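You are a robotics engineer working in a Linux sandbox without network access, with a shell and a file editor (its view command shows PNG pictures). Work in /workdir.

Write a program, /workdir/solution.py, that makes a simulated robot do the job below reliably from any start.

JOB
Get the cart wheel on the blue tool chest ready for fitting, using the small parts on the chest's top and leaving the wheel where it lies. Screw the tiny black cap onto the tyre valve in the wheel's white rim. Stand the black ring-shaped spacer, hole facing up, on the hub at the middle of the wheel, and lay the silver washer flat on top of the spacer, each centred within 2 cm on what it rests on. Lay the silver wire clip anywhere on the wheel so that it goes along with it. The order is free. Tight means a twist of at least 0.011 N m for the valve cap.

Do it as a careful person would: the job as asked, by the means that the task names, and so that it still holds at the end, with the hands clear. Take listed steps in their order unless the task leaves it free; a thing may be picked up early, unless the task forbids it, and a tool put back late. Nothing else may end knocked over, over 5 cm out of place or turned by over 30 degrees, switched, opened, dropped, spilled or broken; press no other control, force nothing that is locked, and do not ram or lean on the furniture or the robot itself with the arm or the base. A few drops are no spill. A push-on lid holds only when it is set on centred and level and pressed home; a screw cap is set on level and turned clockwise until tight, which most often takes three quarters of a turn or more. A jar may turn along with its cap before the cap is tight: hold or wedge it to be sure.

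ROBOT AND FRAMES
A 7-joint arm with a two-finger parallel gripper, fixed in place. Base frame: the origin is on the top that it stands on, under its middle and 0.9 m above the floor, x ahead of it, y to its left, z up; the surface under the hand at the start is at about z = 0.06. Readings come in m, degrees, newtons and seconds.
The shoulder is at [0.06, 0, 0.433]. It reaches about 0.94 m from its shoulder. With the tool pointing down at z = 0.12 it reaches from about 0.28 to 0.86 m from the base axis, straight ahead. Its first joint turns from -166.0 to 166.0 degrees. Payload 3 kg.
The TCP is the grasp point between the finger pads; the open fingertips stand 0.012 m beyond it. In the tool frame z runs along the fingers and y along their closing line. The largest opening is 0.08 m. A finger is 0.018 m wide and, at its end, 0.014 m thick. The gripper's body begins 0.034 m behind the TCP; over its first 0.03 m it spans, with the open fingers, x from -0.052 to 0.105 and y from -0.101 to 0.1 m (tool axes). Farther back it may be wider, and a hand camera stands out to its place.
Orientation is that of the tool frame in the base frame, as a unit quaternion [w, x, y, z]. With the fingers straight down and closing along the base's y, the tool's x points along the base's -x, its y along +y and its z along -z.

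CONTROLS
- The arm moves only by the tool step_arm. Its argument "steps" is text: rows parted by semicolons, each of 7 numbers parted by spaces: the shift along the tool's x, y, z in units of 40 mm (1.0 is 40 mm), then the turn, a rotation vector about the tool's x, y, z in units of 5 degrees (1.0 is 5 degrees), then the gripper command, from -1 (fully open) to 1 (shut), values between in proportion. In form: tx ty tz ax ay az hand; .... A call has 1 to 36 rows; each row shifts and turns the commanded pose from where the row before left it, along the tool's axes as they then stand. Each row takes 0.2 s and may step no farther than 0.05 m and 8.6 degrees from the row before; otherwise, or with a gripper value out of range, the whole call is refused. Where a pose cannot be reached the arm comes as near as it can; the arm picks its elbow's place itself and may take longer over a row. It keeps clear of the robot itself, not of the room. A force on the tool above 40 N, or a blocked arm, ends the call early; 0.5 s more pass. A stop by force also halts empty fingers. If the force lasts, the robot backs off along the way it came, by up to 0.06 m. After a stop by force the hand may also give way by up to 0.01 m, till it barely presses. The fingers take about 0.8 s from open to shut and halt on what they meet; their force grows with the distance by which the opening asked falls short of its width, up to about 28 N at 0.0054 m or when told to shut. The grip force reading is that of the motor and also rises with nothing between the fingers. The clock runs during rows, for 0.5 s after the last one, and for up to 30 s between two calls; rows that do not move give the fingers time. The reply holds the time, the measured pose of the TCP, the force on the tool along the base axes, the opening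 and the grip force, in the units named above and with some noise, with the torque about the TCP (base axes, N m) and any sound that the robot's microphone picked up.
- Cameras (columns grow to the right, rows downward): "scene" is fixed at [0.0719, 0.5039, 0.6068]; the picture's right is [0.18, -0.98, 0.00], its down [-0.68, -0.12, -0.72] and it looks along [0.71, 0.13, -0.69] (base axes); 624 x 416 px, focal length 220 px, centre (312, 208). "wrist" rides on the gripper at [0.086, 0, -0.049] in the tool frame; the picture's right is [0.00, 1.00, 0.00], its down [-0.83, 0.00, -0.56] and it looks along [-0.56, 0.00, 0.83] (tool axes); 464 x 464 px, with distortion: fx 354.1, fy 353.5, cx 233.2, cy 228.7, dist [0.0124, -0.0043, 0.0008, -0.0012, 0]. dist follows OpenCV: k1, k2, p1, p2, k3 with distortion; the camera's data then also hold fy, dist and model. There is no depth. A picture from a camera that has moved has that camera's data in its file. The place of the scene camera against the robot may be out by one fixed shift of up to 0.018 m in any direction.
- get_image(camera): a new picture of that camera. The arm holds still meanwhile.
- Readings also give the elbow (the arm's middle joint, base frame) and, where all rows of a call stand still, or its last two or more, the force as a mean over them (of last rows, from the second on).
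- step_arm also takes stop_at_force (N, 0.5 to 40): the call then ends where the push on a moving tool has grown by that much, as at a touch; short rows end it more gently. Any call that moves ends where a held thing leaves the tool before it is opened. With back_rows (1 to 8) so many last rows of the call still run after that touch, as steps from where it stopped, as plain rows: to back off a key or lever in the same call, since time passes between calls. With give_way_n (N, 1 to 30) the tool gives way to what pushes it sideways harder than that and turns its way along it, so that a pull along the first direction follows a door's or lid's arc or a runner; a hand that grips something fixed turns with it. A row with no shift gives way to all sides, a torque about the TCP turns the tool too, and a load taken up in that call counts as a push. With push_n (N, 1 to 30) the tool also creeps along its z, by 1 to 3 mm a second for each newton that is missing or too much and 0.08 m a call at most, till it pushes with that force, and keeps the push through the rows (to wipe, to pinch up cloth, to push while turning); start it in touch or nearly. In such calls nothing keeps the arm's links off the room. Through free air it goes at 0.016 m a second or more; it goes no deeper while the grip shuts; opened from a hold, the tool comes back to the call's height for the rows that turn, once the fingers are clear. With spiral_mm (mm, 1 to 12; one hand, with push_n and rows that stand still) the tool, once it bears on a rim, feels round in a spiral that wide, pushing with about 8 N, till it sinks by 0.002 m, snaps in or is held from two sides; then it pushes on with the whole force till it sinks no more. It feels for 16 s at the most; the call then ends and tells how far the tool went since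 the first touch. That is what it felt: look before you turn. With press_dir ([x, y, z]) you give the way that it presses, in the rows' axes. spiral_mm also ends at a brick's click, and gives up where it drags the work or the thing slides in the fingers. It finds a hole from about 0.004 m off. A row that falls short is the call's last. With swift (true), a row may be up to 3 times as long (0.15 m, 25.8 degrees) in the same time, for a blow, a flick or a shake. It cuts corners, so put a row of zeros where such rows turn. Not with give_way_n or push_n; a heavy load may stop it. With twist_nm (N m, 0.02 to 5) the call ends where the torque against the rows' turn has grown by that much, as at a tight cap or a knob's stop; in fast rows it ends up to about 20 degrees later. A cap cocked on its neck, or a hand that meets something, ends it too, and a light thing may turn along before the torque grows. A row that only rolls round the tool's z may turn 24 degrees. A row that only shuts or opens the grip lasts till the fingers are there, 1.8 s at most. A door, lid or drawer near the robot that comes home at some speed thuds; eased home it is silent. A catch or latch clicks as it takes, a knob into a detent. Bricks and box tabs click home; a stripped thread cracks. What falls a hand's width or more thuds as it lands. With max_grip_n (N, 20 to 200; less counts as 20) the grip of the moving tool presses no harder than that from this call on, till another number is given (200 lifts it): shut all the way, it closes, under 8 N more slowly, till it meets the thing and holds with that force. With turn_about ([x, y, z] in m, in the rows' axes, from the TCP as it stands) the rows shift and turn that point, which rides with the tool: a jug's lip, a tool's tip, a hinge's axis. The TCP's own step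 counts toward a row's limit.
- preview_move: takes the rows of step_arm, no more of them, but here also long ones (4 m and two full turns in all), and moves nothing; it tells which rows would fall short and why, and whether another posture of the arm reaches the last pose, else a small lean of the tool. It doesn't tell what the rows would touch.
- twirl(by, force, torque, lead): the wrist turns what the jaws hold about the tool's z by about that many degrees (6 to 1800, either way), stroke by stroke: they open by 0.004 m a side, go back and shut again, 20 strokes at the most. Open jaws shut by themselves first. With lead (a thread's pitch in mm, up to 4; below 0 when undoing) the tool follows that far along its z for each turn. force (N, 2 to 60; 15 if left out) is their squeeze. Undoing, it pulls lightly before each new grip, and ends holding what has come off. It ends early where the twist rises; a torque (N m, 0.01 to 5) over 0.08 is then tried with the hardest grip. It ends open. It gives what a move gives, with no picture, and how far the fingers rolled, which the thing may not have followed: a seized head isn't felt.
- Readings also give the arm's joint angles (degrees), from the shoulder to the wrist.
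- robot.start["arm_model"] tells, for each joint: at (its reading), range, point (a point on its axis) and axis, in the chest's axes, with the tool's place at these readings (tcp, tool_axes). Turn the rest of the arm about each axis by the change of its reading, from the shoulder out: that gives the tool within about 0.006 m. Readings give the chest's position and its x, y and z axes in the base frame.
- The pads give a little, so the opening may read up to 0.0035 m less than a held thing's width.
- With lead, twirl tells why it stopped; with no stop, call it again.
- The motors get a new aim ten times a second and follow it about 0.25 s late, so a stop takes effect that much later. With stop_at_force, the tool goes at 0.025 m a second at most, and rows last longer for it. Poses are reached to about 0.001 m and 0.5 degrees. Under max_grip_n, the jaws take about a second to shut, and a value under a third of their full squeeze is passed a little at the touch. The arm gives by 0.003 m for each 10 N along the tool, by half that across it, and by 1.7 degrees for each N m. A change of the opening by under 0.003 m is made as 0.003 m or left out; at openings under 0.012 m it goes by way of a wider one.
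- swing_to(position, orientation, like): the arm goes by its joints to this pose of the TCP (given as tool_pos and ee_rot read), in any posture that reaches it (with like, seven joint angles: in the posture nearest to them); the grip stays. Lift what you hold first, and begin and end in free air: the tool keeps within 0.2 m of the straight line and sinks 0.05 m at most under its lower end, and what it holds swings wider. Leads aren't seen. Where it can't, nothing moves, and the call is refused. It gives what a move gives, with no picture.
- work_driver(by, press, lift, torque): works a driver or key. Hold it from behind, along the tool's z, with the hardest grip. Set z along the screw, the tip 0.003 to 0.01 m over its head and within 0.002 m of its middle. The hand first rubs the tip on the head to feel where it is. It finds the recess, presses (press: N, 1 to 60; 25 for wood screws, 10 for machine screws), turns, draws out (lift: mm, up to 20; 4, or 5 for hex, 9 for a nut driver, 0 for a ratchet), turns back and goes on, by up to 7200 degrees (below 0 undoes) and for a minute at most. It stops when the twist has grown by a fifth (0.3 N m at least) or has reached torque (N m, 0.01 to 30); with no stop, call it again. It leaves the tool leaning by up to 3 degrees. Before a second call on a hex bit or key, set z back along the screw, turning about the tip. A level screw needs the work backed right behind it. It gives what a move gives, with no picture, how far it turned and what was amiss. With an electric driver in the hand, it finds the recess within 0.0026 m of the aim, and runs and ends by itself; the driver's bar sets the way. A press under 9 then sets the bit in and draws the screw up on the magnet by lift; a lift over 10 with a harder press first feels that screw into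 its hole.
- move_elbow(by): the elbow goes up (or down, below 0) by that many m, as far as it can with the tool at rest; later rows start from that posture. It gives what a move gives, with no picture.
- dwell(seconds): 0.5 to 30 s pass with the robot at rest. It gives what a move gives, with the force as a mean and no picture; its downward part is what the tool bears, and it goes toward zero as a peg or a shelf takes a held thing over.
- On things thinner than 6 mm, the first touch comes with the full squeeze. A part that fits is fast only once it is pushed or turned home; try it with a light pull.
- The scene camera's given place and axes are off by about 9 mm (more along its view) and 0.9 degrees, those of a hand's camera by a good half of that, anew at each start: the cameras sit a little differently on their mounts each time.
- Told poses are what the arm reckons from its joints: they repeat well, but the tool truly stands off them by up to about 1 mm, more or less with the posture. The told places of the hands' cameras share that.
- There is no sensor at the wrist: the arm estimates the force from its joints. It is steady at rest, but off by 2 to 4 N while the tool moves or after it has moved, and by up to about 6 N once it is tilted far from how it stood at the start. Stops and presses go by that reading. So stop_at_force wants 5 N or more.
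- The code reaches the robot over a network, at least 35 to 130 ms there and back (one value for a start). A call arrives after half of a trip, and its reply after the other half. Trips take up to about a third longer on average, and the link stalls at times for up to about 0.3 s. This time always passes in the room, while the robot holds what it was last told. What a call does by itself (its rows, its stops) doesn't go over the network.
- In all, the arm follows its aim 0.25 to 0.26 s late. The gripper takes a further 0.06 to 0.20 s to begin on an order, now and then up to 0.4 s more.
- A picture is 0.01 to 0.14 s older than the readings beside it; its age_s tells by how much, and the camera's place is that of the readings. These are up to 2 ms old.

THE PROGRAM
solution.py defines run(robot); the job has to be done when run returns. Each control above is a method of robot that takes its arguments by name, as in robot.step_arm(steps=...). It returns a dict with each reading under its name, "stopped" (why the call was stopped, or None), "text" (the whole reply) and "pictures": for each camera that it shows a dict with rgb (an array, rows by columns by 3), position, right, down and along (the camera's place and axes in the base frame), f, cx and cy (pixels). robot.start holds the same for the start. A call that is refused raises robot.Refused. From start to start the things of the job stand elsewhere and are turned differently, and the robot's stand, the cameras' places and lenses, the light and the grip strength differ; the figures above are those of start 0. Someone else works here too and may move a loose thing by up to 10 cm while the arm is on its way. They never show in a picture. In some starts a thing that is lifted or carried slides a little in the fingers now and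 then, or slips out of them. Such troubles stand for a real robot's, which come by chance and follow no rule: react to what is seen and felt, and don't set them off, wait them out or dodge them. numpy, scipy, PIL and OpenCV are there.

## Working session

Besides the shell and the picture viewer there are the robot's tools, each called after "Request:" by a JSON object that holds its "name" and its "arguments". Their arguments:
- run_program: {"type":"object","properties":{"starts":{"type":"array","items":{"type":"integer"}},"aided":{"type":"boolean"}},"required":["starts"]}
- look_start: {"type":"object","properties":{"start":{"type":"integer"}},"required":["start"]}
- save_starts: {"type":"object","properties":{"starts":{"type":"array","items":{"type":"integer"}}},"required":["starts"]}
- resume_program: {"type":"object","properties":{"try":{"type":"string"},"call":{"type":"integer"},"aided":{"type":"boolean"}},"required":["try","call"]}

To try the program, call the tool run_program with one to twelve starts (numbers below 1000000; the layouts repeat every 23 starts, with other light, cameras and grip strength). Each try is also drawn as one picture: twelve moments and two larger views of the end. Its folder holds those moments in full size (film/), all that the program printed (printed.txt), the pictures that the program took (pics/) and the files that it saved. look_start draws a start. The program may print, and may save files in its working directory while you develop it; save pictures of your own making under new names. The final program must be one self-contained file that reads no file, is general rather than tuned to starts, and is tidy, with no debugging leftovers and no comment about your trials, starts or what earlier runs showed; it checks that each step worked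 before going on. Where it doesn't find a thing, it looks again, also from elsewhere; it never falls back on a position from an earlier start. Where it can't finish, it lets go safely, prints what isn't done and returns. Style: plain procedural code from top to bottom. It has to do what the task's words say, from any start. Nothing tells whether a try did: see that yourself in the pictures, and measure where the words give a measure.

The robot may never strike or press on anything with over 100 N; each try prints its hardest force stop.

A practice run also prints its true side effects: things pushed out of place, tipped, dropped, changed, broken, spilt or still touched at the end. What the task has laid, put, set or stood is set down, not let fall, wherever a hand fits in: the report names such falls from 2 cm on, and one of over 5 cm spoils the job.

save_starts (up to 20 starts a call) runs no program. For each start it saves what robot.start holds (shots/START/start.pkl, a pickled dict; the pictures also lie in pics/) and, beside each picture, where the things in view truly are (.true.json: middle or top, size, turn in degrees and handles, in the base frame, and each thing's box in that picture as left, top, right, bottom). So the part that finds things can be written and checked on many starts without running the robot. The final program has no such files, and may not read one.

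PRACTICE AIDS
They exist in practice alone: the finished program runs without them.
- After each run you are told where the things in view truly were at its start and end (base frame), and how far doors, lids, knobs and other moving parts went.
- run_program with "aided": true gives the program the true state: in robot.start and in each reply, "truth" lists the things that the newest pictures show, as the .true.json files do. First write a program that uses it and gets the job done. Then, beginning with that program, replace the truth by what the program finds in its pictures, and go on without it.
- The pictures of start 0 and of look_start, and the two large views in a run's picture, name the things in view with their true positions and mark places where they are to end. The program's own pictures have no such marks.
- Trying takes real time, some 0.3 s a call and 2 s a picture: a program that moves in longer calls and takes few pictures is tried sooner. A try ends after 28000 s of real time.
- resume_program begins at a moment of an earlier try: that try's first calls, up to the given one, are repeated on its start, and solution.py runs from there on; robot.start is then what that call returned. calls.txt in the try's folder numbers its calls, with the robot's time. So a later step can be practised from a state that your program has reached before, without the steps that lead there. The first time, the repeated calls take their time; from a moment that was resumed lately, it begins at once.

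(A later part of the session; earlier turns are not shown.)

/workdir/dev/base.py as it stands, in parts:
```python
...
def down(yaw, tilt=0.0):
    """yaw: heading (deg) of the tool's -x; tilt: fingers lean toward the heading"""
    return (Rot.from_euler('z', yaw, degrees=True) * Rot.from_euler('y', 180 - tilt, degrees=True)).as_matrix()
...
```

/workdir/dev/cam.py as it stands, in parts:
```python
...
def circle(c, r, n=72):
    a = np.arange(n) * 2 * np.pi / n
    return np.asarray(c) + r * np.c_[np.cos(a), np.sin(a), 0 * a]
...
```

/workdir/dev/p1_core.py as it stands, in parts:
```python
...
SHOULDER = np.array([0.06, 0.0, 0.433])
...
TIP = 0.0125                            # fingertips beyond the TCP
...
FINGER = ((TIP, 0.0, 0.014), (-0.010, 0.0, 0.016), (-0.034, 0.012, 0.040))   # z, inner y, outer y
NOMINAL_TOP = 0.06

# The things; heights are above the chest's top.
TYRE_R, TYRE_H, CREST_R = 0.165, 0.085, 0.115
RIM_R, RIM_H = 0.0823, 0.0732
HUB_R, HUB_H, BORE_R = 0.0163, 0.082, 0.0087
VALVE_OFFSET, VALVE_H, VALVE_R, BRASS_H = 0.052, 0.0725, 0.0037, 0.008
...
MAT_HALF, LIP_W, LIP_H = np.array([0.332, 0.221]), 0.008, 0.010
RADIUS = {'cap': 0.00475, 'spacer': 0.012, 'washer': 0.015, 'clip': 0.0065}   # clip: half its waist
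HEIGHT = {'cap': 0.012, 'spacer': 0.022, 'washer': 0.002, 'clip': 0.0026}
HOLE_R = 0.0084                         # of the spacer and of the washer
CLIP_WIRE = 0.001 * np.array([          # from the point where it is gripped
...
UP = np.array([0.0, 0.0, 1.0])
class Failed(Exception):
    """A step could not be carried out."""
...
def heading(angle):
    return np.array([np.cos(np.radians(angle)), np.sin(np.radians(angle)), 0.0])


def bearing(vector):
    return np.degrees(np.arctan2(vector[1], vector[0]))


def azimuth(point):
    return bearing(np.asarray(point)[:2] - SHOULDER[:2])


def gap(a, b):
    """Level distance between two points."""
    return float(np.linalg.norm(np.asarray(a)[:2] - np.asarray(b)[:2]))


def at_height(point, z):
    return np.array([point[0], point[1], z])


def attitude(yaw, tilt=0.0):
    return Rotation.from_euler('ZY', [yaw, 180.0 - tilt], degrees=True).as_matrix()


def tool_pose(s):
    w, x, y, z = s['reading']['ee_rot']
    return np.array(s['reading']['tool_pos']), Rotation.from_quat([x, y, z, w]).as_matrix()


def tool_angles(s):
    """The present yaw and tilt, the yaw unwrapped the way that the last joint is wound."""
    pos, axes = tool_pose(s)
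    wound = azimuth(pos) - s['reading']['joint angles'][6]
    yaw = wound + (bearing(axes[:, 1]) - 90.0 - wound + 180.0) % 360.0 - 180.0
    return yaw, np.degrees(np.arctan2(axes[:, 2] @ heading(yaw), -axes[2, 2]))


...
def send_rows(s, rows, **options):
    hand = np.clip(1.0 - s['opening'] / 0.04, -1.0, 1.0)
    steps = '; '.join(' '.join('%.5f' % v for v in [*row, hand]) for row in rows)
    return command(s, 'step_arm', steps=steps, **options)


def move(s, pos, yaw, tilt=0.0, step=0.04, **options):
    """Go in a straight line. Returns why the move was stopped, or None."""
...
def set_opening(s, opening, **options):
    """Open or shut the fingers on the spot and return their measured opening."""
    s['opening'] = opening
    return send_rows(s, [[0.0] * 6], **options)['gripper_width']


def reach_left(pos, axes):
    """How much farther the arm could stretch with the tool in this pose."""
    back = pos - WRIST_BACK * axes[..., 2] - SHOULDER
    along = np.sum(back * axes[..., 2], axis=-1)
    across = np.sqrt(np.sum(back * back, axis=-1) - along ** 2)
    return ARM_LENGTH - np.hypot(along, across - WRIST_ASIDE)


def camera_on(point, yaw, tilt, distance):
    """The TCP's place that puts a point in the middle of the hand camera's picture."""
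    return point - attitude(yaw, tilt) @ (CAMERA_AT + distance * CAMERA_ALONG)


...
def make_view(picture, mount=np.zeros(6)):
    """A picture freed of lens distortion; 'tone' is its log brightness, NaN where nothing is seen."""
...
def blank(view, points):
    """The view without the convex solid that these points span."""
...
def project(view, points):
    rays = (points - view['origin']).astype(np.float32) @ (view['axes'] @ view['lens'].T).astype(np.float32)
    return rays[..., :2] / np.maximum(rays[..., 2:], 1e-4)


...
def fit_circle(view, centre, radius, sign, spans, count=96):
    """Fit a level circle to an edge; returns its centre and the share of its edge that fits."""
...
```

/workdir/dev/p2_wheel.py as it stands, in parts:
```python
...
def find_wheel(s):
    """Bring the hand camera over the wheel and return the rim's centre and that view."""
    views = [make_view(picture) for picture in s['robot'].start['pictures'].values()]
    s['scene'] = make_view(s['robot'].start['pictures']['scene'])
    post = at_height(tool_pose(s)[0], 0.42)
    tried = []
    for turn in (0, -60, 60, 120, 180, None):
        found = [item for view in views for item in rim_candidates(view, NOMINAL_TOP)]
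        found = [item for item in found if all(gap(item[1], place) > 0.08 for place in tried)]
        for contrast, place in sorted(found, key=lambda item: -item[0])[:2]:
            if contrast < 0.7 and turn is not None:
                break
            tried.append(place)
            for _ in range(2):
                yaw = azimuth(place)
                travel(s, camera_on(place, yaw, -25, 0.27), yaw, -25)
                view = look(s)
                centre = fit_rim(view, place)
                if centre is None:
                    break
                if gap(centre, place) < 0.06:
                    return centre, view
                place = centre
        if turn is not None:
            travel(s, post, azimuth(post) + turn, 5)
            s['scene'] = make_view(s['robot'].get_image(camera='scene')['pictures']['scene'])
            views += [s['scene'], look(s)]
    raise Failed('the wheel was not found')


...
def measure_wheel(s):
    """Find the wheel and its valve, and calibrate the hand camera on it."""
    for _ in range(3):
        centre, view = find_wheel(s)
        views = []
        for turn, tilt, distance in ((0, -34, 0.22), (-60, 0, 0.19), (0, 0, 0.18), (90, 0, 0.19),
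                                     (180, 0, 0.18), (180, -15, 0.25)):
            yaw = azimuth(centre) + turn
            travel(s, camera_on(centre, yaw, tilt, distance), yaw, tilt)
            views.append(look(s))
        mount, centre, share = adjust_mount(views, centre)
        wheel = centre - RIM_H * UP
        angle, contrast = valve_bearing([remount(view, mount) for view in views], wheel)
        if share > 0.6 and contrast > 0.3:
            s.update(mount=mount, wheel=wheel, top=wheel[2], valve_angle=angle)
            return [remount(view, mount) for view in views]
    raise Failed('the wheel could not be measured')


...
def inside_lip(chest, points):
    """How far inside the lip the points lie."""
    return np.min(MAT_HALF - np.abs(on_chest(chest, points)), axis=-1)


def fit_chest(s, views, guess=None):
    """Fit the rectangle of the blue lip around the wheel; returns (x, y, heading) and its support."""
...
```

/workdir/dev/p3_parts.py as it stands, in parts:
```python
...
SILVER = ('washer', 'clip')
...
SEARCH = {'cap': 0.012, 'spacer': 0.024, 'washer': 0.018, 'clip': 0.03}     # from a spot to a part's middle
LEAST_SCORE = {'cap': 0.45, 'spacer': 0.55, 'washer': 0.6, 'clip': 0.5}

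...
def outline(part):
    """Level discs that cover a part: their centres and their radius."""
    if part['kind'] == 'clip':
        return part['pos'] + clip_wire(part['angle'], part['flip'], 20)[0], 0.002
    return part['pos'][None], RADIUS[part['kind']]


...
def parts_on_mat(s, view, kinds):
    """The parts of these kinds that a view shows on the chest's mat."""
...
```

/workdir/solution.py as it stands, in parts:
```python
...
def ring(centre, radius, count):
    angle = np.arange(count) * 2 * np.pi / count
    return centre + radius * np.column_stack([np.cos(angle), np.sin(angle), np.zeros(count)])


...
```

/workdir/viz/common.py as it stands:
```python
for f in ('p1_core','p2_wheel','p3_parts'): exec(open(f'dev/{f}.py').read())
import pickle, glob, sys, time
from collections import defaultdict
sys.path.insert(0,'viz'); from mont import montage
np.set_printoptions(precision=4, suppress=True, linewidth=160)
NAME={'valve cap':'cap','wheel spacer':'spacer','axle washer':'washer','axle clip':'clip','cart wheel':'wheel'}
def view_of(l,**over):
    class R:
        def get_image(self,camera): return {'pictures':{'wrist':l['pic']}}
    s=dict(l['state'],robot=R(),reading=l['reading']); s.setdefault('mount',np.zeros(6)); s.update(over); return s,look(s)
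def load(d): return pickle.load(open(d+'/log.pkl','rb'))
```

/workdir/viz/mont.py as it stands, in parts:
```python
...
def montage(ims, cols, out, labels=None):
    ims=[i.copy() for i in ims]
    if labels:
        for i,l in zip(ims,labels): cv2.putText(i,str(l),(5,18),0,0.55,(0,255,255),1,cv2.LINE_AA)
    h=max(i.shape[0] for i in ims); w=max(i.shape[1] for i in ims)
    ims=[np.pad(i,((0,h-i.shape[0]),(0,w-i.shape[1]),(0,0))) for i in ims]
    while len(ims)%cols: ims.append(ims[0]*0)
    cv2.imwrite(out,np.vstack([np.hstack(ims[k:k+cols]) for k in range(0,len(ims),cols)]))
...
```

```bash
cd /workdir
sed -i "s/LEAST_SCORE = {'cap': 0.45/LEAST_SCORE = {'cap': 0.52/" dev/p3_parts.py
cat > dev/p4_plan.py <<'E'


# ---------------------------------------------------------------- getting about

def go(s, pos, yaw, tilt=0.0, **options):
    """A straight move that has to arrive."""
    stopped = move(s, pos, yaw, tilt, **options)
    if stopped:
        raise Failed('a move was stopped: ' + stopped)


def pulled_in(pos, radius):
    """The place brought to within a level distance of the shoulder."""
    return pos - heading(azimuth(pos)) * max(gap(pos, SHOULDER) - radius, 0.0)


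def travel(s, pos, yaw, tilt=0.0):
    """Go to a pose through free air: up, across and down. Wide turns are made well within reach."""
    last = (tool_pose(s)[0], *tool_angles(s))
    start, end = (at_height(p, max(p[2], s['top'] + CLEAR_H)) for p in (last[0], pos))
    way = [(start, *last[1:]), (end, yaw, tilt), (pos, yaw, tilt)]
    if abs(yaw - last[1]) > 30:
        way[1:1] = [(pulled_in(start, 0.7), *last[1:]), (pulled_in(end, 0.7), yaw, tilt)]
    elif gap(start, end) < 0.015 and abs(yaw - last[1]) + abs(tilt - last[2]) < 6:
        way = way[2:]
    for pose in way:
        if np.linalg.norm(pose[0] - last[0]) > 0.002 or abs(pose[1] - last[1]) + abs(pose[2] - last[2]) > 1:
            go(s, *pose)
            last = pose


def look_at(s, point, turn, tilt, distance):
    """A view of a point; `turn` is the yaw counted from the direction in which the arm points."""
    yaw = azimuth(point) + turn
    pos = camera_on(point, yaw, tilt, distance)
    while reach_left(pos, attitude(yaw, tilt)) < 0.015:
        pos = pulled_in(pos, gap(pos, SHOULDER) - 0.005)
    travel(s, pos, yaw, tilt)
    return look(s)


def lower(s, pos, yaw, tilt, beyond=0.004):
    """Go down to where a touch is expected, gently at the end; returns how high above it the touch came."""
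    stopped = move(s, pos + 0.005 * UP, yaw, tilt, step=0.005, stop_at_force=7)
    stopped = stopped or move(s, pos - beyond * UP, yaw, tilt, step=0.001, stop_at_force=5)
    return tool_pose(s)[0][2] - pos[2] if stopped else None


# ---------------------------------------------------------------- searching

SURVEYS = (((180, -25), [(0.12, -0.1), (0.24, -0.1), (0.24, 0.1), (0.12, 0.1)]),
           ((90, -5), [(x, y) for y in (-0.12, 0.12) for x in (0.24, 0.08, -0.08, -0.24)]),
           ((0, -5), [(x, y) for y in (0.12, -0.12) for x in (-0.24, -0.08, 0.08, 0.24)]))


def survey(s, slant, places):
    """Views of places on the chest, given in its own axes."""
    middle, along, across = at_height(s['chest'], s['top']), heading(s['chest'][2]), heading(s['chest'][2] + 90)
    return [look_at(s, middle + x * along + y * across, *slant, 0.28) for x, y in places]


def note_parts(s, views):
    """Remember the best sight of each loose part in these views; returns the kinds that were seen."""
    sights = [part for view in views for part in parts_on_mat(s, view, s['loose']).values()]
    for part in sorted(sights, key=lambda part: part['score']):
        s['parts'][part['kind']] = part
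    return {part['kind'] for part in sights}


def search(s, kind):
    """Look the chest over, from one side after another, till a part is found."""
    for slant, places in SURVEYS:
        for first in range(0, len(places), 4):
            if kind in note_parts(s, survey(s, slant, places[first:first + 4])):
                return
    raise Failed('it was not found')


# ---------------------------------------------------------------- grasping

def hand_points(opening):
    """Points on the fingers and on the gripper's body, in the tool's axes."""
    fingers = [(x, side * (opening / 2 + y), z) for side in (-1, 1) for z, inner, outer in FINGER
               for y in np.linspace(inner, outer, 4) for x in np.linspace(-0.009, 0.009, 5)]
    body = [(x, y, z) for x in np.linspace(-0.052, 0.105, 12) for y in np.linspace(-0.1, 0.1, 11)
            for z in (-0.034, -0.064)]
    return np.array(fingers), np.array(body)


def room(s, points, kind):
    """The least distance of the points from the lip, the tyre and the other loose parts."""
    height = points[:, 2] - s['top']
    beyond_shoulder = np.linalg.norm((points - s['wheel'])[:, :2], axis=1) - (TYRE_R - 0.022)
    distances = [np.maximum(inside_lip(s['chest'], points), height - LIP_H),
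                 np.hypot(beyond_shoulder.clip(0), (height - TYRE_H + 0.025).clip(0)) - 0.025]
    for other in s['parts'].values():
        if other['kind'] != kind:
            centres, radius = outline(other)
            aside = np.linalg.norm((points[:, None] - centres)[..., :2], axis=-1).min(axis=1) - radius
            distances.append(np.maximum(aside, height - HEIGHT[other['kind']]))
    return np.min(distances)


def grasp_offset(kind, yaw, tilt):
    """The TCP's place, from the middle of a part's foot, with the pads centred on the part."""
    pad = np.array([(x, 0.0, z) for x in np.linspace(-0.009, 0.009, 19) for z in np.linspace(-0.01, TIP, 24)])
    pad = pad @ attitude(yaw, tilt).T
    rise = FINGERS_ABOVE[kind] - pad[:, 2].min()
    return at_height(-pad[pad[:, 2] + rise < HEIGHT[kind]].mean(axis=0), rise)


def plan_grasp(s, part, liked_turn):
    """The most upright pose of the hand that reaches a part and has room round it."""
    kind, away = part['kind'], azimuth(part['pos'])
    yaws = away + np.arange(-110, 201, 10)
    if kind == 'clip':
        yaws = [yaw for yaw in part['angle'] + np.arange(-720, 721, 180) if -110 <= yaw - away <= 205]
    options = []
    for play in (0.006, 0.004):
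        opening = 2 * (RADIUS[kind] + play)
        fingers, body = hand_points(opening)
        for yaw in yaws:
            for tilt in range(-36, 19, 2):
                axes = attitude(yaw, tilt)
                pos = part['pos'] + grasp_offset(kind, yaw, tilt)
                reach = min(reach_left(pos + z * UP, axes) for z in (0.0, CLEAR_H))
                if reach < 0.003 or (pos + body @ axes.T)[:, 2].min() < s['top'] + 0.008:
                    continue
                space = room(s, pos + np.vstack([fingers, body]) @ axes.T, kind)
                cost = (abs(tilt) + 0.03 * abs(yaw - away - liked_turn) + 1500 * max(0.012 - reach, 0.0)
                        + 3000 * max(0.008 - space, 0.0) + 5000 * (0.006 - play))
                if space > 0.001:
                    options.append((cost, {'kind': kind, 'pos': pos, 'yaw': yaw, 'tilt': tilt, 'opening': opening}))
    if not options:
        raise Failed('there is no room to grip it')
    return min(options, key=lambda option: option[0])[1]


def holding(s, kind):
    return abs(s['reading']['gripper_width'] - 2 * RADIUS[kind] + 0.001) < 0.0035


def approach(s, kind, liked_turn):
    """Bring the open hand over a part and see it there; returns the grasp."""
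    for _ in range(5):
        if kind not in s['parts']:
            search(s, kind)
        grasp = plan_grasp(s, s['parts'][kind], liked_turn)
        s['opening'] = grasp['opening']
        travel(s, grasp['pos'] + HOVER * UP, grasp['yaw'], grasp['tilt'])
        if kind not in note_parts(s, [look(s)]):
            del s['parts'][kind]
            liked_turn = (liked_turn + 200) % 300 - 110
            continue
        fresh = plan_grasp(s, s['parts'][kind], grasp['yaw'] - azimuth(grasp['pos']))
        if gap(fresh['pos'], grasp['pos']) < 0.012 and abs(fresh['yaw'] - grasp['yaw']) < 25:
            return fresh
    raise Failed('it could not be seen from close by')


def pick(s, kind, liked_turn):
    """Take a part off the mat."""
    grasp = approach(s, kind, liked_turn)
    pos, yaw, tilt = grasp['pos'], grasp['yaw'], grasp['tilt']
    s['opening'] = grasp['opening']
    go(s, pos + HOVER * UP, yaw, tilt)
    if kind in SILVER:
        touch = lower(s, pos, yaw, tilt)
        if touch is None or touch > 0.003:
            raise Failed('the fingers did not come down on the mat')
        pos = at_height(pos, pos[2] + touch + 0.0003)
        go(s, pos, yaw, tilt)
    else:
        go(s, pos, yaw, tilt, step=0.005, stop_at_force=7)
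    set_opening(s, 0.0, max_grip_n=20)
    s['held'] = dict(grasp, pos=pos, offset=grasp_offset(kind, 0.0, tilt))
    note(s, 'gripped')  # DEBUG
    if not holding(s, kind):
        raise Failed('the fingers missed it')
    del s['parts'][kind]
    go(s, pos + 0.02 * UP, yaw, tilt, step=0.01)
    if not holding(s, kind):
        raise Failed('it slipped from the fingers')
E
cat > dev/p5_job.py <<'E'


# ---------------------------------------------------------------- the job

def placing_yaw(s):
    """A yaw at the wheel with which tilted fingers lean toward the robot, or else the nearer of two."""
    tilt, away = s['held']['tilt'], azimuth(s['wheel'])
    if abs(tilt) < 9:
        return away + (180 if tool_angles(s)[0] - away > 90 else 0)
    return away + (180 if tilt > 0 else 0)


def hand_at(s, foot, yaw):
    """The TCP's place that puts the foot of the held part at this point."""
    return foot + Rotation.from_euler('z', yaw, degrees=True).apply(s['held']['offset'])


def bring_to_wheel(s):
    """Carry the held part over the wheel and make sure that the wheel lies where it did."""
    yaw, tilt = placing_yaw(s), s['held']['tilt']
    travel(s, camera_on(s['wheel'] + RIM_H * UP, yaw, tilt, 0.18), yaw, tilt)
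    centre, share = fit_circle(look(s), s['wheel'] + RIM_H * UP, RIM_R, -1, (12, 4))
    print('wheel check', centre - s['wheel'], share)  # DEBUG
    if share < 0.4 or gap(centre, s['wheel']) > 0.003:
        raise Failed('the wheel has moved')
    if not holding(s, s['held']['kind']):
        raise Failed('it slipped from the fingers')
    return yaw


def release(s):
    pos, (yaw, tilt) = tool_pose(s)[0], tool_angles(s)
    set_opening(s, s['reading']['gripper_width'] + 0.009)
    s['held'] = None
    go(s, pos + 0.03 * UP, yaw, tilt, step=0.01)


def set_down(s, foot, yaw):
    """Lower the held part till it rests with its foot at this point, and let go."""
    pos, tilt = hand_at(s, foot, yaw), s['held']['tilt']
    travel(s, pos + 0.03 * UP, yaw, tilt)
    look(s, 'over')  # DEBUG
    touch = lower(s, pos, yaw, tilt)
    note(s, 'touch %s' % touch)  # DEBUG
    if touch is None or touch > 0.008:
        raise Failed('it did not come to rest where it should')
    release(s)


def valve_tip(s):
    return s['wheel'] + VALVE_OFFSET * heading(s['valve_angle']) + VALVE_H * UP


def fit_cap(s):
    yaw, tilt = bring_to_wheel(s), s['held']['tilt']
    pos = hand_at(s, valve_tip(s), yaw)
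    travel(s, pos + 0.03 * UP, yaw, tilt)
    look(s, 'over')  # DEBUG
    go(s, pos + 0.005 * UP, yaw, tilt)
    look(s, 'near')  # DEBUG
    touch = lower(s, pos, yaw, tilt, 0.008)
    note(s, 'touch %s' % touch)  # DEBUG
    if touch is None:
        raise Failed('the cap missed the valve')
    send_rows(s, [[0.0] * 6] * 10, push_n=5, spiral_mm=4, press_dir=list(attitude(yaw, tilt).T @ -UP))
    s['aim'] = None
    note(s, 'spiral %s' % (tool_pose(s)[0] - pos))  # DEBUG
    look(s, 'seated')  # DEBUG
    top = tool_pose(s)[0] - pos + valve_tip(s)
    set_opening(s, 0.018)
    s['held'] = None
    go(s, top + grasp_offset('cap', yaw, 0.0), yaw, step=0.002)
    look(s, 'opened')  # DEBUG
    for _ in range(8):
        reading = command(s, 'twirl', by=360, force=10, torque=0.03, lead=0.8)
        s['aim'] = None
        note(s, 'twirl %s' % reading.get('fingers rolled'))  # DEBUG
        if reading['stopped']:
            break
    s['opening'] = 0.018
    look(s, 'tight')  # DEBUG
    go(s, tool_pose(s)[0] + 0.03 * UP, *tool_angles(s), step=0.01)


def lay_clip(s):
    yaw = bring_to_wheel(s)
    set_down(s, s['wheel'] + CREST_R * heading(yaw + 90) + TYRE_H * UP, yaw)


def stand_spacer(s):
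    set_down(s, s['wheel'] + HUB_H * UP, bring_to_wheel(s))


def lay_washer(s):
    set_down(s, s['wheel'] + (HUB_H + HEIGHT['spacer']) * UP, bring_to_wheel(s))


STEPS = {'cap': fit_cap, 'clip': lay_clip, 'spacer': stand_spacer, 'washer': lay_washer}


def run(robot):
    s = {'robot': robot, 'reading': robot.start, 'aim': None, 'opening': 0.08, 'mount': np.zeros(6),
         'top': NOMINAL_TOP, 'parts': {}, 'loose': set(STEPS), 'held': None}
    views = measure_wheel(s)
    s['chest'] = fit_chest(s, [s['scene']] + views)[0]
    views = survey(s, *SURVEYS[0])
    s['chest'] = fit_chest(s, views, s['chest'])[0]
    note_parts(s, views)
    for kind, step in STEPS.items():
        try:
            pick(s, kind, 180)
            step(s)
            s['loose'].discard(kind)
            look_at(s, s['wheel'] + HUB_H * UP, 180, -5, 0.2)
        except Failed as failure:
            note(s, 'FAILED %s %s' % (kind, failure))  # DEBUG
            look(s, 'failed')  # DEBUG
            s['opening'] = 0.04
            go(s, tool_pose(s)[0] + 0.03 * UP, *tool_angles(s), step=0.01)
            look_at(s, at_height(tool_pose(s)[0], s['top']), 180, -25, 0.3)
E
cat > dev/dbg.py <<'E'


import pickle, sys, traceback, copy
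np.set_printoptions(precision=4, suppress=True, linewidth=200)
LOG = []
SHORT = {'valve cap': 'cap', 'wheel spacer': 'spacer', 'axle washer': 'washer', 'axle clip': 'clip', 'cart wheel': 'wheel'}
_look = look
def look(s, tag=None):
    r = s['robot'].get_image(camera='wrist')
    class One:
        def get_image(self, camera): return r
    view = _look(dict(s, robot=One()))
    f = sys._getframe(1)
    while f.f_code.co_name in ('look_at', '<listcomp>'): f = f.f_back
    LOG.append(dict(tag=tag or f.f_code.co_name, pic=r['pictures']['wrist'], truth=r.get('truth', []),
                    reading={k: v for k, v in s['reading'].items() if k not in ('pictures', 'truth')},
                    state={k: copy.deepcopy(v) for k, v in s.items() if k not in ('robot', 'reading', 'scene')}))
    line = 'LOOK %d %s t=%.0f' % (len(LOG) - 1, LOG[-1]['tag'], s['reading']['time_s'])
    if s.get('held'):
        for t in r.get('truth', []):
            if SHORT.get(t['name']) == s['held']['kind']:
                pos, axes = tool_pose(s)
                line += ' inhand %s size %s' % ((1000 * axes.T @ (np.array(t['centre']) - pos)).round(1), t.get('size'))
    print(line)
    return view
_print = print
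def print(*a):
    _print(*a, file=open('dbg.txt', 'a'))
def note(s, text):
    r = s['reading']
    print('%6.1f %s | pos %s ang %s w %.4f F %s stop %s' % (r['time_s'], text, np.array(r['tool_pos']), np.round(tool_angles(s)), r['gripper_width'], np.array(r['ft_force']), r.get('stopped')))
_command = command
def command(s, name, **arguments):
    r = _command(s, name, **arguments)
    extra = {k: v for k, v in r.items() if k not in s['robot'].start and k not in ('stopped', 'text', 'pictures', 'truth')}
    if r['stopped'] or any('sound' in k or 'heard' in k for k in extra): print('  %.1f %s STOP %s %s' % (r['time_s'], name, r['stopped'], extra))
    return r
_run = run
def run(robot):
    try:
        _run(robot)
    except Exception:
        print(traceback.format_exc()); _print('EXCEPTION', traceback.format_exc().splitlines()[-1])
    finally:
        pickle.dump(LOG, open('log.pkl', 'wb'))
E
python - <<'E'
c=open('/workdir/dev/p1_core.py').read()
c=c.replace("NOMINAL_TOP = 0.06\n","NOMINAL_TOP = 0.06                      # the chest's top, till it is measured\nCLEAR_H = 0.15                          # height of the TCP above it at which the hand clears everything\nHOVER = 0.10                            # height of the last look before a grasp\n")
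c=c.replace("HOLE_R = 0.0084 ","FINGERS_ABOVE = {'cap': 0.0043, 'spacer': 0.008, 'washer': 0.0003, 'clip': 0.0003}   # a gripped part's foot\nHOLE_R = 0.0084 ")
open('/workdir/dev/p1_core.py','w').write(c)
w=open('/workdir/dev/p2_wheel.py').read()
w=w.replace("""                yaw = azimuth(place)
                travel(s, camera_on(place, yaw, -25, 0.27), yaw, -25)
                view = look(s)
""","""                view = look_at(s, place, 0, -25, 0.27)
""")
w=w.replace("""        views = []
        for turn, tilt, distance in ((0, -34, 0.22), (-60, 0, 0.19), (0, 0, 0.18), (90, 0, 0.19),
                                     (180, 0, 0.18), (180, -15, 0.25)):
            yaw = azimuth(centre) + turn
            travel(s, camera_on(centre, yaw, tilt, distance), yaw, tilt)
            views.append(look(s))
""","""        views = [look_at(s, centre, *pose) for pose in ((0, -34, 0.22), (-60, 0, 0.19), (0, 0, 0.18),
                                                        (90, 0, 0.19), (180, 0, 0.18), (180, -15, 0.25))]
""")
open('/workdir/dev/p2_wheel.py','w').write(w)
E
cat > dev/build.sh <<'E'
#!/bin/sh
# build.sh dbg|final
cd /workdir
if [ "$1" = final ]; then cat dev/p1_core.py dev/p2_wheel.py dev/p3_parts.py dev/p4_plan.py dev/p5_job.py | grep -v '# DEBUG' > solution.py
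else cat dev/p1_core.py dev/p2_wheel.py dev/p3_parts.py dev/p4_plan.py dev/p5_job.py dev/dbg.py $2 > solution.py; fi
python -m py_compile solution.py && rm -rf __pycache__ && wc -l solution.py
E
chmod +x dev/build.sh; dev/build.sh dbg
cat > viz/tj.py <<'E'
exec(open('viz/common.py').read()); exec(open('dev/p4_plan.py').read())
for d in sorted(glob.glob('runs/01[34]_*')):
    L=load(d)
    if 'chest' not in L[-1]['state']: continue
    s=dict(L[-1]['state'],parts={},loose=set(RADIUS)); note_parts(s,[view_of(l)[1] for l in L if l['tag']=='survey']); t=time.time(); out=[]
    for k in ('cap','clip','spacer','washer'):
        if k not in s['parts']: out.append(k+' none'); continue
        try:
            g=plan_grasp(s,s['parts'][k],180); out.append('%s r%.3f %d/%d %.0f'%(k,gap(g['pos'],SHOULDER),g['yaw']-azimuth(g['pos']),g['tilt'],g['opening']*1000))
        except Failed: out.append(k+' NO r%.3f'%gap(s['parts'][k]['pos'],SHOULDER))
        del s['parts'][k]
    print(d[-2:],out,round(time.time()-t,1))
E
python viz/tj.py
```

```text
898 solution.py
t1 ['cap r0.648 190/0 22', 'clip r0.707 197/0 25', 'spacer r0.781 180/0 36', 'washer r0.786 180/-2 42'] 2.6
25 ['cap r0.727 190/0 22', 'clip r0.749 189/8 25', 'spacer r0.844 200/-26 36', 'washer r0.855 180/-32 42'] 2.3
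23 ['cap r0.769 180/0 22', 'clip r0.812 192/-12 25', 'spacer r0.772 180/0 36', 'washer r0.797 180/-6 42'] 2.3
26 ['cap r0.729 180/0 22', 'clip NO r0.751', 'spacer r0.790 180/-4 36', 'washer r0.752 180/0 42'] 2.6
30 ['cap r0.721 130/0 22', 'clip NO r0.761', 'spacer r0.728 190/0 36', 'washer r0.843 180/-24 42'] 2.7
31 ['cap r0.719 180/0 22', 'clip r0.760 194/0 25', 'spacer r0.751 180/0 36', 'washer r0.751 180/0 42'] 2.8
34 ['cap r0.721 180/0 22', 'clip r0.761 193/0 25', 'spacer r0.789 180/-4 36', 'washer r0.795 180/-6 42'] 2.5
35 ['cap r0.729 190/0 22', 'clip r0.749 188/6 25', 'spacer r0.831 180/-18 36', 'washer r0.813 180/-12 42'] 2.3
37 ['cap r0.719 180/0 22', 'clip r0.770 195/0 25', 'spacer r0.767 180/0 36', 'washer r0.708 180/0 42'] 2.4
43 ['cap r0.666 180/0 22', 'clip r0.737 200/0 25', 'spacer r0.749 180/0 36', 'washer r0.670 200/0 42'] 2.7
45 ['cap r0.720 190/0 22', 'clip r0.760 193/4 25', 'spacer r0.850 180/-28 36', 'washer r0.807 180/-10 42'] 2.3
```

```bash
cd /workdir && cat > dev/x1.py <<'E'
def run(robot):
    s = {'robot': robot, 'reading': robot.start, 'aim': None, 'opening': 0.025, 'mount': np.zeros(6), 'top': NOMINAL_TOP}
    v = make_view(robot.start['pictures']['scene']); out = []
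    p = v['origin'] + 0.27 * v['axes'][:, 2] + np.array([0.05, 0, 0.03]); b = bearing(p - v['origin'])
    for yaw, tilt in ((b + 90, 0), (b + 180, 0), (b + 180, -36), (b, 0), (b, -60)):
        travel(s, p, yaw, tilt)
        out.append((robot.get_image(camera='scene')['pictures']['scene'], tool_pose(s), s['reading']['gripper_width']))
        pickle.dump(out, open('hand.pkl', 'wb'))
E
dev/build.sh dbg dev/x1.py
```

```text
906 solution.py
```

Request:
{"name": "run_program", "arguments": {"starts": [23]}}

```text
start 23: the program crashed; ended at 15 s after 11 calls; force stops 0; side effects: none; picture: runs/015_start23/film.png
truly, at the start (base frame, m): cart wheel middle [0.485, 0.277, 0.103], turned -176.0 degrees; wheel spacer middle [0.589, 0.564, 0.071], turned 98.0 degrees; axle washer middle [0.647, 0.538, 0.061], turned 131.0 degrees; axle clip middle [0.742, 0.441, 0.061], turned 135.0 degrees
truly, at the end (base frame, m): cart wheel middle [0.485, 0.277, 0.103], turned -176.0 degrees; wheel spacer middle [0.589, 0.564, 0.071], turned 98.0 degrees; axle washer middle [0.647, 0.538, 0.061], turned 131.0 degrees; axle clip middle [0.742, 0.441, 0.061], turned 135.0 degrees
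Traceback (most recent call last):
  File "solution.py", line 904, in run
    travel(s, p, yaw, tilt)
    ~~~~~~^^^^^^^^^^^^^^^^^
  File "solution.py", line 578, in travel
    go(s, *pose)
    ~~^^^^^^^^^^
  File "solution.py", line 559, in go
    raise Failed('a move was stopped: ' + stopped)
<run_path>.Failed: a move was stopped: out of reach, approached as far as the arm can
```

```bash
cd /workdir && cat > viz/tk.py <<'E'
exec(open('viz/common.py').read()); exec(open('dev/p4_plan.py').read())
ims=[]
for pic,(pos,axes),w in pickle.load(open('runs/015_start23/hand.pkl','rb')):
    v=make_view(pic); im=cv2.resize(((v['rgb'][:,:,::-1]/255)**.7*255).astype(np.uint8),None,fx=2.5,fy=2.5,interpolation=cv2.INTER_CUBIC)
    P=lambda q:(project(v,pos+np.array(q)@axes.T)*2.5+.75).round().astype(np.int32)
    cv2.polylines(im,[P([(-.052,-.1,-.034),(.105,-.1,-.034),(.105,.1,-.034),(-.052,.1,-.034)])],True,(0,0,255),1)
    cv2.polylines(im,[P([(-.02,-.1,-.034),(.02,-.1,-.034),(.02,.1,-.034),(-.02,.1,-.034)])],True,(0,255,0),1)
    for p in P(hand_points(w)[0]): cv2.circle(im,tuple(p),1,(0,255,255),-1)
    c=P([(0,0,-.04)])[0]; ims.append(im[max(c[1]-330,0):c[1]+250,max(c[0]-380,0):c[0]+380])
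montage(ims,2,'viz/m.png')
E
python viz/tk.py
```

```text
(no output)
```

View /workdir/viz/m.png

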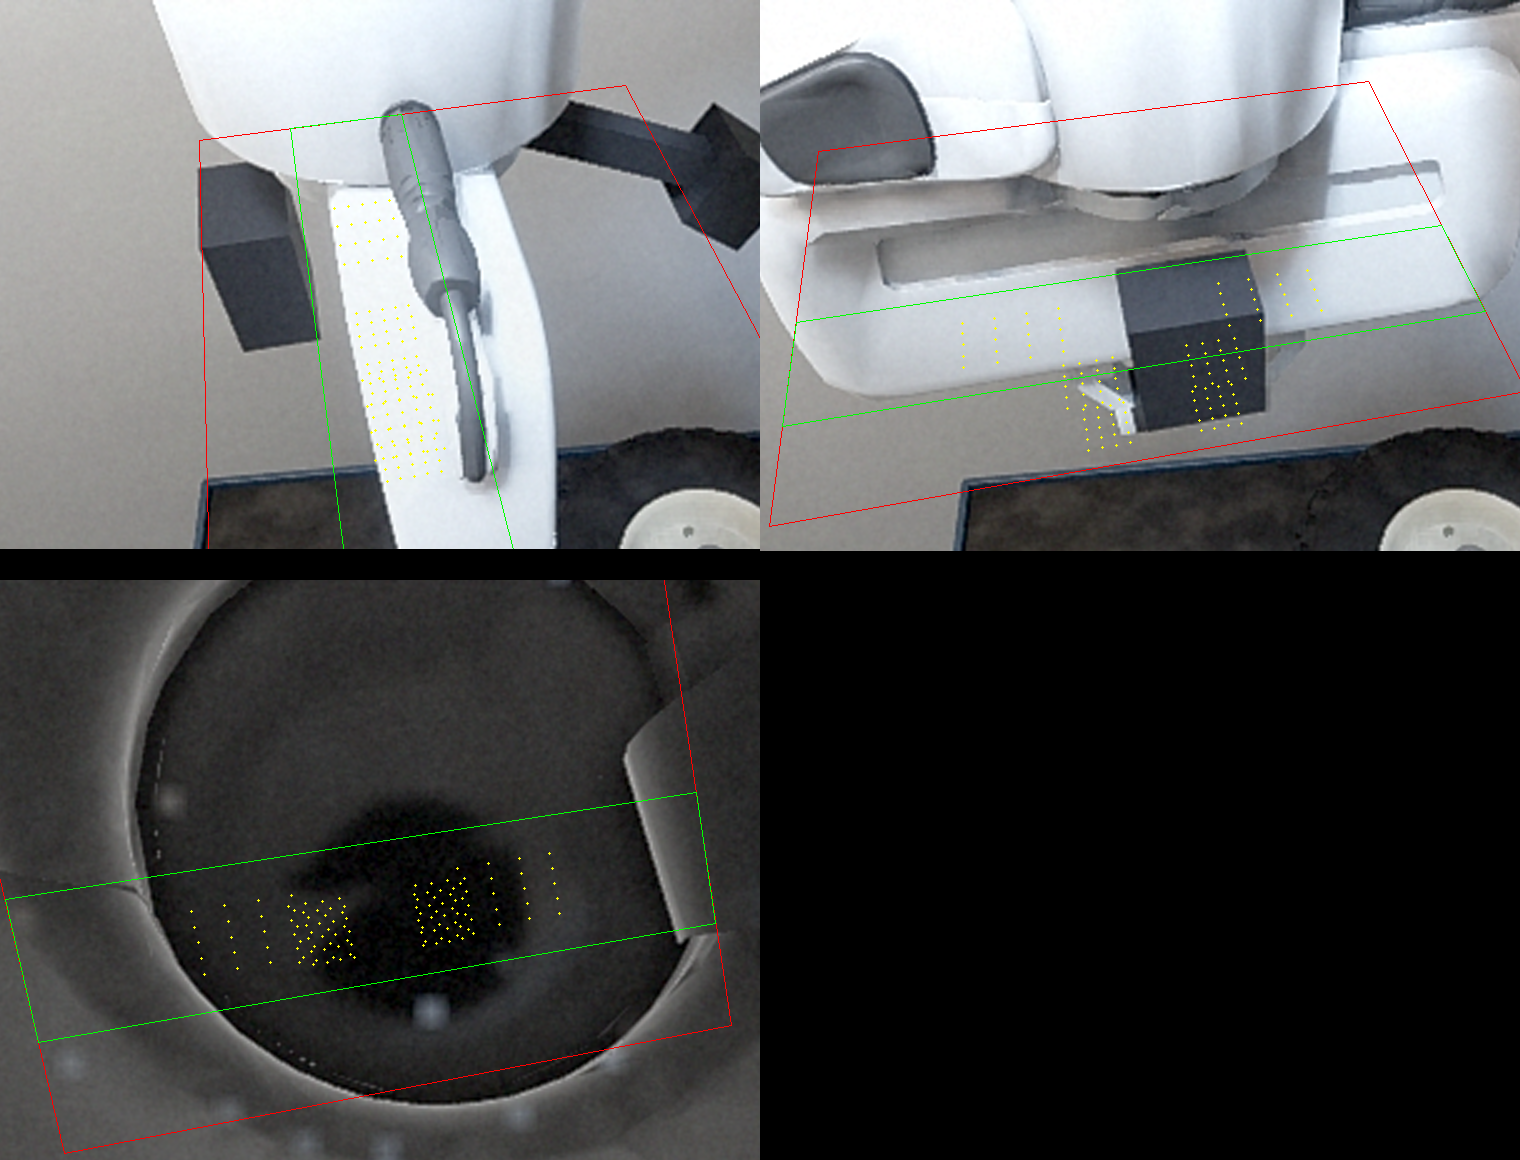

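```bash
cd /workdir && python - <<'E'
p=open('dev/p4_plan.py').read()
p=p.replace("""    body = [(x, y, z) for x in np.linspace(-0.052, 0.105, 12) for y in np.linspace(-0.1, 0.1, 11)
            for z in (-0.034, -0.064)]
    return np.array(fingers), np.array(body)
""","""    body = [(x, y, z) for z in (-0.034, -0.064) for xs, ys in (((-0.032, 0.032, 5), (-0.102, 0.102, 13)),
                                                               ((-0.052, 0.105, 11), (-0.03, 0.03, 5)))
            for x in np.linspace(*xs) for y in np.linspace(*ys)]
    return np.array(fingers), np.vstack([body, ring(-0.1 * UP, 0.055, 12), ring(-0.16 * UP, 0.115, 24)])
""").replace('"""Points on the fingers and on the gripper\'s body, in the tool\'s axes."""','"""Points on the fingers, and on the gripper\'s body, its camera and the wrist, in the tool\'s axes."""').replace("range(-36, 19, 2)","range(-34, 19, 2)")
open('dev/p4_plan.py','w').write(p)
E
python viz/tj.py; dev/build.sh dbg
```

```text
t1 ['cap r0.648 180/0 22', 'clip r0.707 197/0 25', 'spacer r0.781 180/0 36', 'washer r0.786 180/-2 42'] 2.3
25 ['cap r0.727 180/0 22', 'clip r0.750 189/0 25', 'spacer r0.844 200/-26 36', 'washer r0.855 180/-32 42'] 2.0
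23 ['cap r0.769 180/0 22', 'clip r0.812 192/-12 25', 'spacer r0.772 180/0 36', 'washer r0.797 180/-6 42'] 2.1
26 ['cap r0.729 180/0 22', 'clip NO r0.751', 'spacer r0.790 180/-4 36', 'washer r0.752 180/0 42'] 2.3
30 ['cap r0.721 89/0 22', 'clip r0.761 193/6 25', 'spacer r0.728 180/0 36', 'washer r0.843 180/-24 42'] 2.3
31 ['cap r0.719 180/0 22', 'clip r0.760 194/0 25', 'spacer r0.751 180/0 36', 'washer r0.751 180/0 42'] 2.5
34 ['cap r0.721 180/0 22', 'clip r0.761 193/0 25', 'spacer r0.789 180/-4 36', 'washer r0.795 180/-6 42'] 2.2
35 ['cap r0.729 180/0 22', 'clip r0.750 188/0 25', 'spacer r0.831 180/-18 36', 'washer r0.813 180/-12 42'] 2.1
37 ['cap r0.719 180/0 22', 'clip r0.770 195/0 25', 'spacer r0.767 180/0 36', 'washer r0.708 180/0 42'] 2.3
43 ['cap r0.666 180/0 22', 'clip r0.737 200/0 25', 'spacer r0.749 180/0 36', 'washer r0.670 200/0 42'] 2.4
45 ['cap r0.720 180/0 22', 'clip r0.760 193/0 25', 'spacer r0.850 180/-28 36', 'washer r0.807 180/-10 42'] 2.1
899 solution.py
```

Request:
{"name": "run_program", "arguments": {"starts": [27,28,33,25,30,34], "aided": true}}

```text
start 27: the program ran to its end; ended at 237 s after 98 calls; force stops 0; side effects: none; picture: runs/016_start27/film.png
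truly, at the start (base frame, m): cart wheel middle [0.455, 0.207, 0.103], turned 70.0 degrees; wheel spacer middle [0.765, 0.256, 0.071], turned -48.0 degrees; axle washer middle [0.799, 0.146, 0.061], turned -7.0 degrees; axle clip middle [0.736, 0.037, 0.061], turned 90.0 degrees; valve cap middle [0.71, 0.29, 0.066], turned 90.0 degrees; top tool chest drawer middle [0.6, 0.24, -0.03], slid to 0.0 (shut 0.0, open 0.375)
truly, at the end (base frame, m): cart wheel middle [0.455, 0.207, 0.103], turned 70.0 degrees; wheel spacer middle [0.455, 0.207, 0.154], turned -40.0 degrees; axle washer middle [0.798, 0.146, 0.061], turned -12.0 degrees; axle clip middle [0.726, 0.095, 0.061], turned 85.0 degrees; top tool chest drawer middle [0.6, 0.24, -0.03], slid to 0.0 (shut 0.0, open 0.375)
truly, parts that move: top tool chest drawer slides from 0 (shut) to 375 (open) mm: 0 at the start, 0 to 0 on the way, 0 at the end; second tool chest drawer slides from 0 (shut) to 375 (open) mm: 0 at the start, 0 to 0 on the way, 0 at the end; third tool chest drawer slides from 0 (shut) to 375 (open) mm: 0 at the start, 0 to 0 on the way, 0 at the end; fourth tool chest drawer slides from 0 (shut) to 375 (open) mm: 0 at the start, 0 to 0 on the way, 0 at the end

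start 28: the program ran to its end; ended at 292 s after 108 calls; force stops 0; side effects: none; picture: runs/016_start28/film.png
truly, at the start (base frame, m): cart wheel middle [0.436, 0.327, 0.103], turned 140.0 degrees; wheel spacer middle [0.542, 0.548, 0.071], turned -33.0 degrees; axle washer middle [0.651, 0.561, 0.061], turned 41.0 degrees; axle clip middle [0.742, 0.441, 0.061], turned 135.0 degrees; top tool chest drawer middle [0.502, 0.488, -0.03], slid to 0.0 (shut 0.0, open 0.375); valve cap middle [0.544, 0.601, 0.066], turned 135.0 degrees
truly, at the end (base frame, m): cart wheel middle [0.436, 0.327, 0.103], turned 140.0 degrees; wheel spacer middle [0.436, 0.326, 0.154], turned -40.0 degrees; axle washer middle [0.658, 0.569, 0.061], turned 21.0 degrees; axle clip middle [0.359, 0.409, 0.146], turned -48.0 degrees; top tool chest drawer middle [0.502, 0.488, -0.03], slid to 0.0 (shut 0.0, open 0.375); valve cap middle [0.397, 0.361, 0.132], turned 125.0 degrees
truly, parts that move: top tool chest drawer slides from 0 (shut) to 375 (open) mm: 0 at the start, 0 to 0 on the way, 0 at the end

start 33: the program ran to its end; ended at 296 s after 117 calls; force stops 0; side effects: none; picture: runs/016_start33/film.png
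truly, at the start (base frame, m): cart wheel middle [0.519, -0.082, 0.103], turned -2.0 degrees; wheel spacer middle [0.839, 0.033, 0.071], turned 166.0 degrees; valve cap middle [0.71, 0.04, 0.066], turned 90.0 degrees
truly, at the end (base frame, m): cart wheel middle [0.519, -0.082, 0.103], turned -2.0 degrees; wheel spacer middle [0.52, -0.082, 0.154], turned 149.0 degrees; axle washer middle [0.519, -0.082, 0.166], turned -33.0 degrees; axle clip middle [0.502, -0.194, 0.146], turned 80.0 degrees; valve cap middle [0.571, -0.084, 0.132], turned 49.0 degrees; top tool chest drawer middle [0.6, -0.01, -0.03], slid to 0.0 (shut 0.0, open 0.375); second tool chest drawer middle [0.6, -0.01, -0.126], slid to 0.0 (shut 0.0, open 0.375)
truly, parts that move: top tool chest drawer slides from 0 (shut) to 375 (open) mm: 0 at the start, 0 to 0 on the way, 0 at the end; second tool chest drawer slides from 0 (shut) to 375 (open) mm: 0 at the start, 0 to 0 on the way, 0 at the end; third tool chest drawer slides from 0 (shut) to 375 (open) mm: 0 at the start, 0 to 0 on the way, 0 at the end; fourth tool chest drawer slides from 0 (shut) to 375 (open) mm: 0 at the start, 0 to 0 on the way, 0 at the end

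start 25: the program ran to its end; ended at 280 s after 117 calls; force stops 0; side effects: none; picture: runs/016_start25/film.png
truly, at the start (base frame, m): cart wheel middle [0.438, 0.354, 0.103], turned 135.0 degrees; wheel spacer middle [0.523, 0.711, 0.071], turned 43.0 degrees; axle washer middle [0.677, 0.591, 0.061], turned 53.0 degrees; axle clip middle [0.671, 0.441, 0.061], turned 135.0 degrees; top tool chest drawer middle [0.432, 0.488, -0.03], slid to 0.0 (shut 0.0, open 0.375)
truly, at the end (base frame, m): cart wheel middle [0.438, 0.354, 0.103], turned 135.0 degrees; wheel spacer middle [0.438, 0.354, 0.154], turned -171.0 degrees; axle washer middle [0.435, 0.352, 0.166], turned -115.0 degrees; axle clip middle [0.519, 0.273, 0.146], turned 133.0 degrees; valve cap middle [0.402, 0.39, 0.132], turned 117.0 degrees; top tool chest drawer middle [0.432, 0.488, -0.03], slid to 0.0 (shut 0.0, open 0.375); second tool chest drawer middle [0.432, 0.488, -0.126], slid to 0.0 (shut 0.0, open 0.375)
truly, parts that move: top tool chest drawer slides from 0 (shut) to 375 (open) mm: 0 at the start, 0 to 0 on the way, 0 at the end; second tool chest drawer slides from 0 (shut) to 375 (open) mm: 0 at the start, 0 to 0 on the way, 0 at the end; third tool chest drawer slides from 0 (shut) to 375 (open) mm: 0 at the start, 0 to 0 on the way, 0 at the end; fourth tool chest drawer slides from 0 (shut) to 375 (open) mm: 0 at the start, 0 to 0 on the way, 0 at the end

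start 30: the program ran to its end; ended at 133 s after 86 calls; force stops 0; side effects: valve cap tipped; axle clip was dropped, not set down; axle clip was let fall 6 cm into its place; picture: runs/016_start30/film.png
truly, at the start (base frame, m): cart wheel middle [0.513, 0.288, 0.103], turned 47.0 degrees; wheel spacer middle [0.537, 0.55, 0.071], turned -46.0 degrees; axle washer middle [0.671, 0.576, 0.061], turned 37.0 degrees; axle clip middle [0.707, 0.405, 0.061], turned 135.0 degrees
truly, at the end (base frame, m): cart wheel middle [0.513, 0.288, 0.103], turned 47.0 degrees; wheel spacer middle [0.528, 0.313, 0.118], turned -86.0 degrees; axle washer middle [0.509, 0.287, 0.144], turned -170.0 degrees; axle clip middle [0.716, 0.382, 0.061], turned 36.0 degrees; top tool chest drawer middle [0.467, 0.452, -0.03], slid to 0.0 (shut 0.0, open 0.375); second tool chest drawer middle [0.467, 0.452, -0.126], slid to 0.0 (shut 0.0, open 0.375)
truly, parts that move: top tool chest drawer slides from 0 (shut) to 375 (open) mm: 0 at the start, 0 to 0 on the way, 0 at the end; second tool chest drawer slides from 0 (shut) to 375 (open) mm: 0 at the start, 0 to 0 on the way, 0 at the end; third tool chest drawer slides from 0 (shut) to 375 (open) mm: 0 at the start, 0 to 0 on the way, 0 at the end; fourth tool chest drawer slides from 0 (shut) to 375 (open) mm: 0 at the start, 0 to 0 on the way, 0 at the end

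start 34: the program ran to its end; ended at 271 s after 109 calls; force stops 0; side effects: axle washer was dropped, not set down; picture: runs/016_start34/film.png
truly, at the start (base frame, m): cart wheel middle [0.402, 0.286, 0.103], turned 63.0 degrees; wheel spacer middle [0.627, 0.549, 0.071], turned 159.0 degrees; axle washer middle [0.666, 0.512, 0.061], turned 42.0 degrees; axle clip middle [0.707, 0.405, 0.061], turned 135.0 degrees; top tool chest drawer middle [0.467, 0.452, -0.03], slid to 0.0 (shut 0.0, open 0.375)
truly, at the end (base frame, m): cart wheel middle [0.402, 0.286, 0.103], turned 63.0 degrees; wheel spacer middle [0.401, 0.284, 0.154], turned -174.0 degrees; axle washer middle [0.604, 0.472, 0.061], turned 60.0 degrees; top tool chest drawer middle [0.467, 0.452, -0.03], slid to 0.0 (shut 0.0, open 0.375); second tool chest drawer middle [0.467, 0.452, -0.126], slid to 0.0 (shut 0.0, open 0.375)
truly, parts that move: top tool chest drawer slides from 0 (shut) to 375 (open) mm: 0 at the start, 0 to 0 on the way, 0 at the end; second tool chest drawer slides from 0 (shut) to 375 (open) mm: 0 at the start, 0 to 0 on the way, 0 at the end; third tool chest drawer slides from 0 (shut) to 375 (open) mm: 0 at the start, 0 to 0 on the way, 0 at the end; fourth tool chest drawer slides from 0 (shut) to 375 (open) mm: 0 at the start, 0 to 0 on the way, 0 at the end
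```

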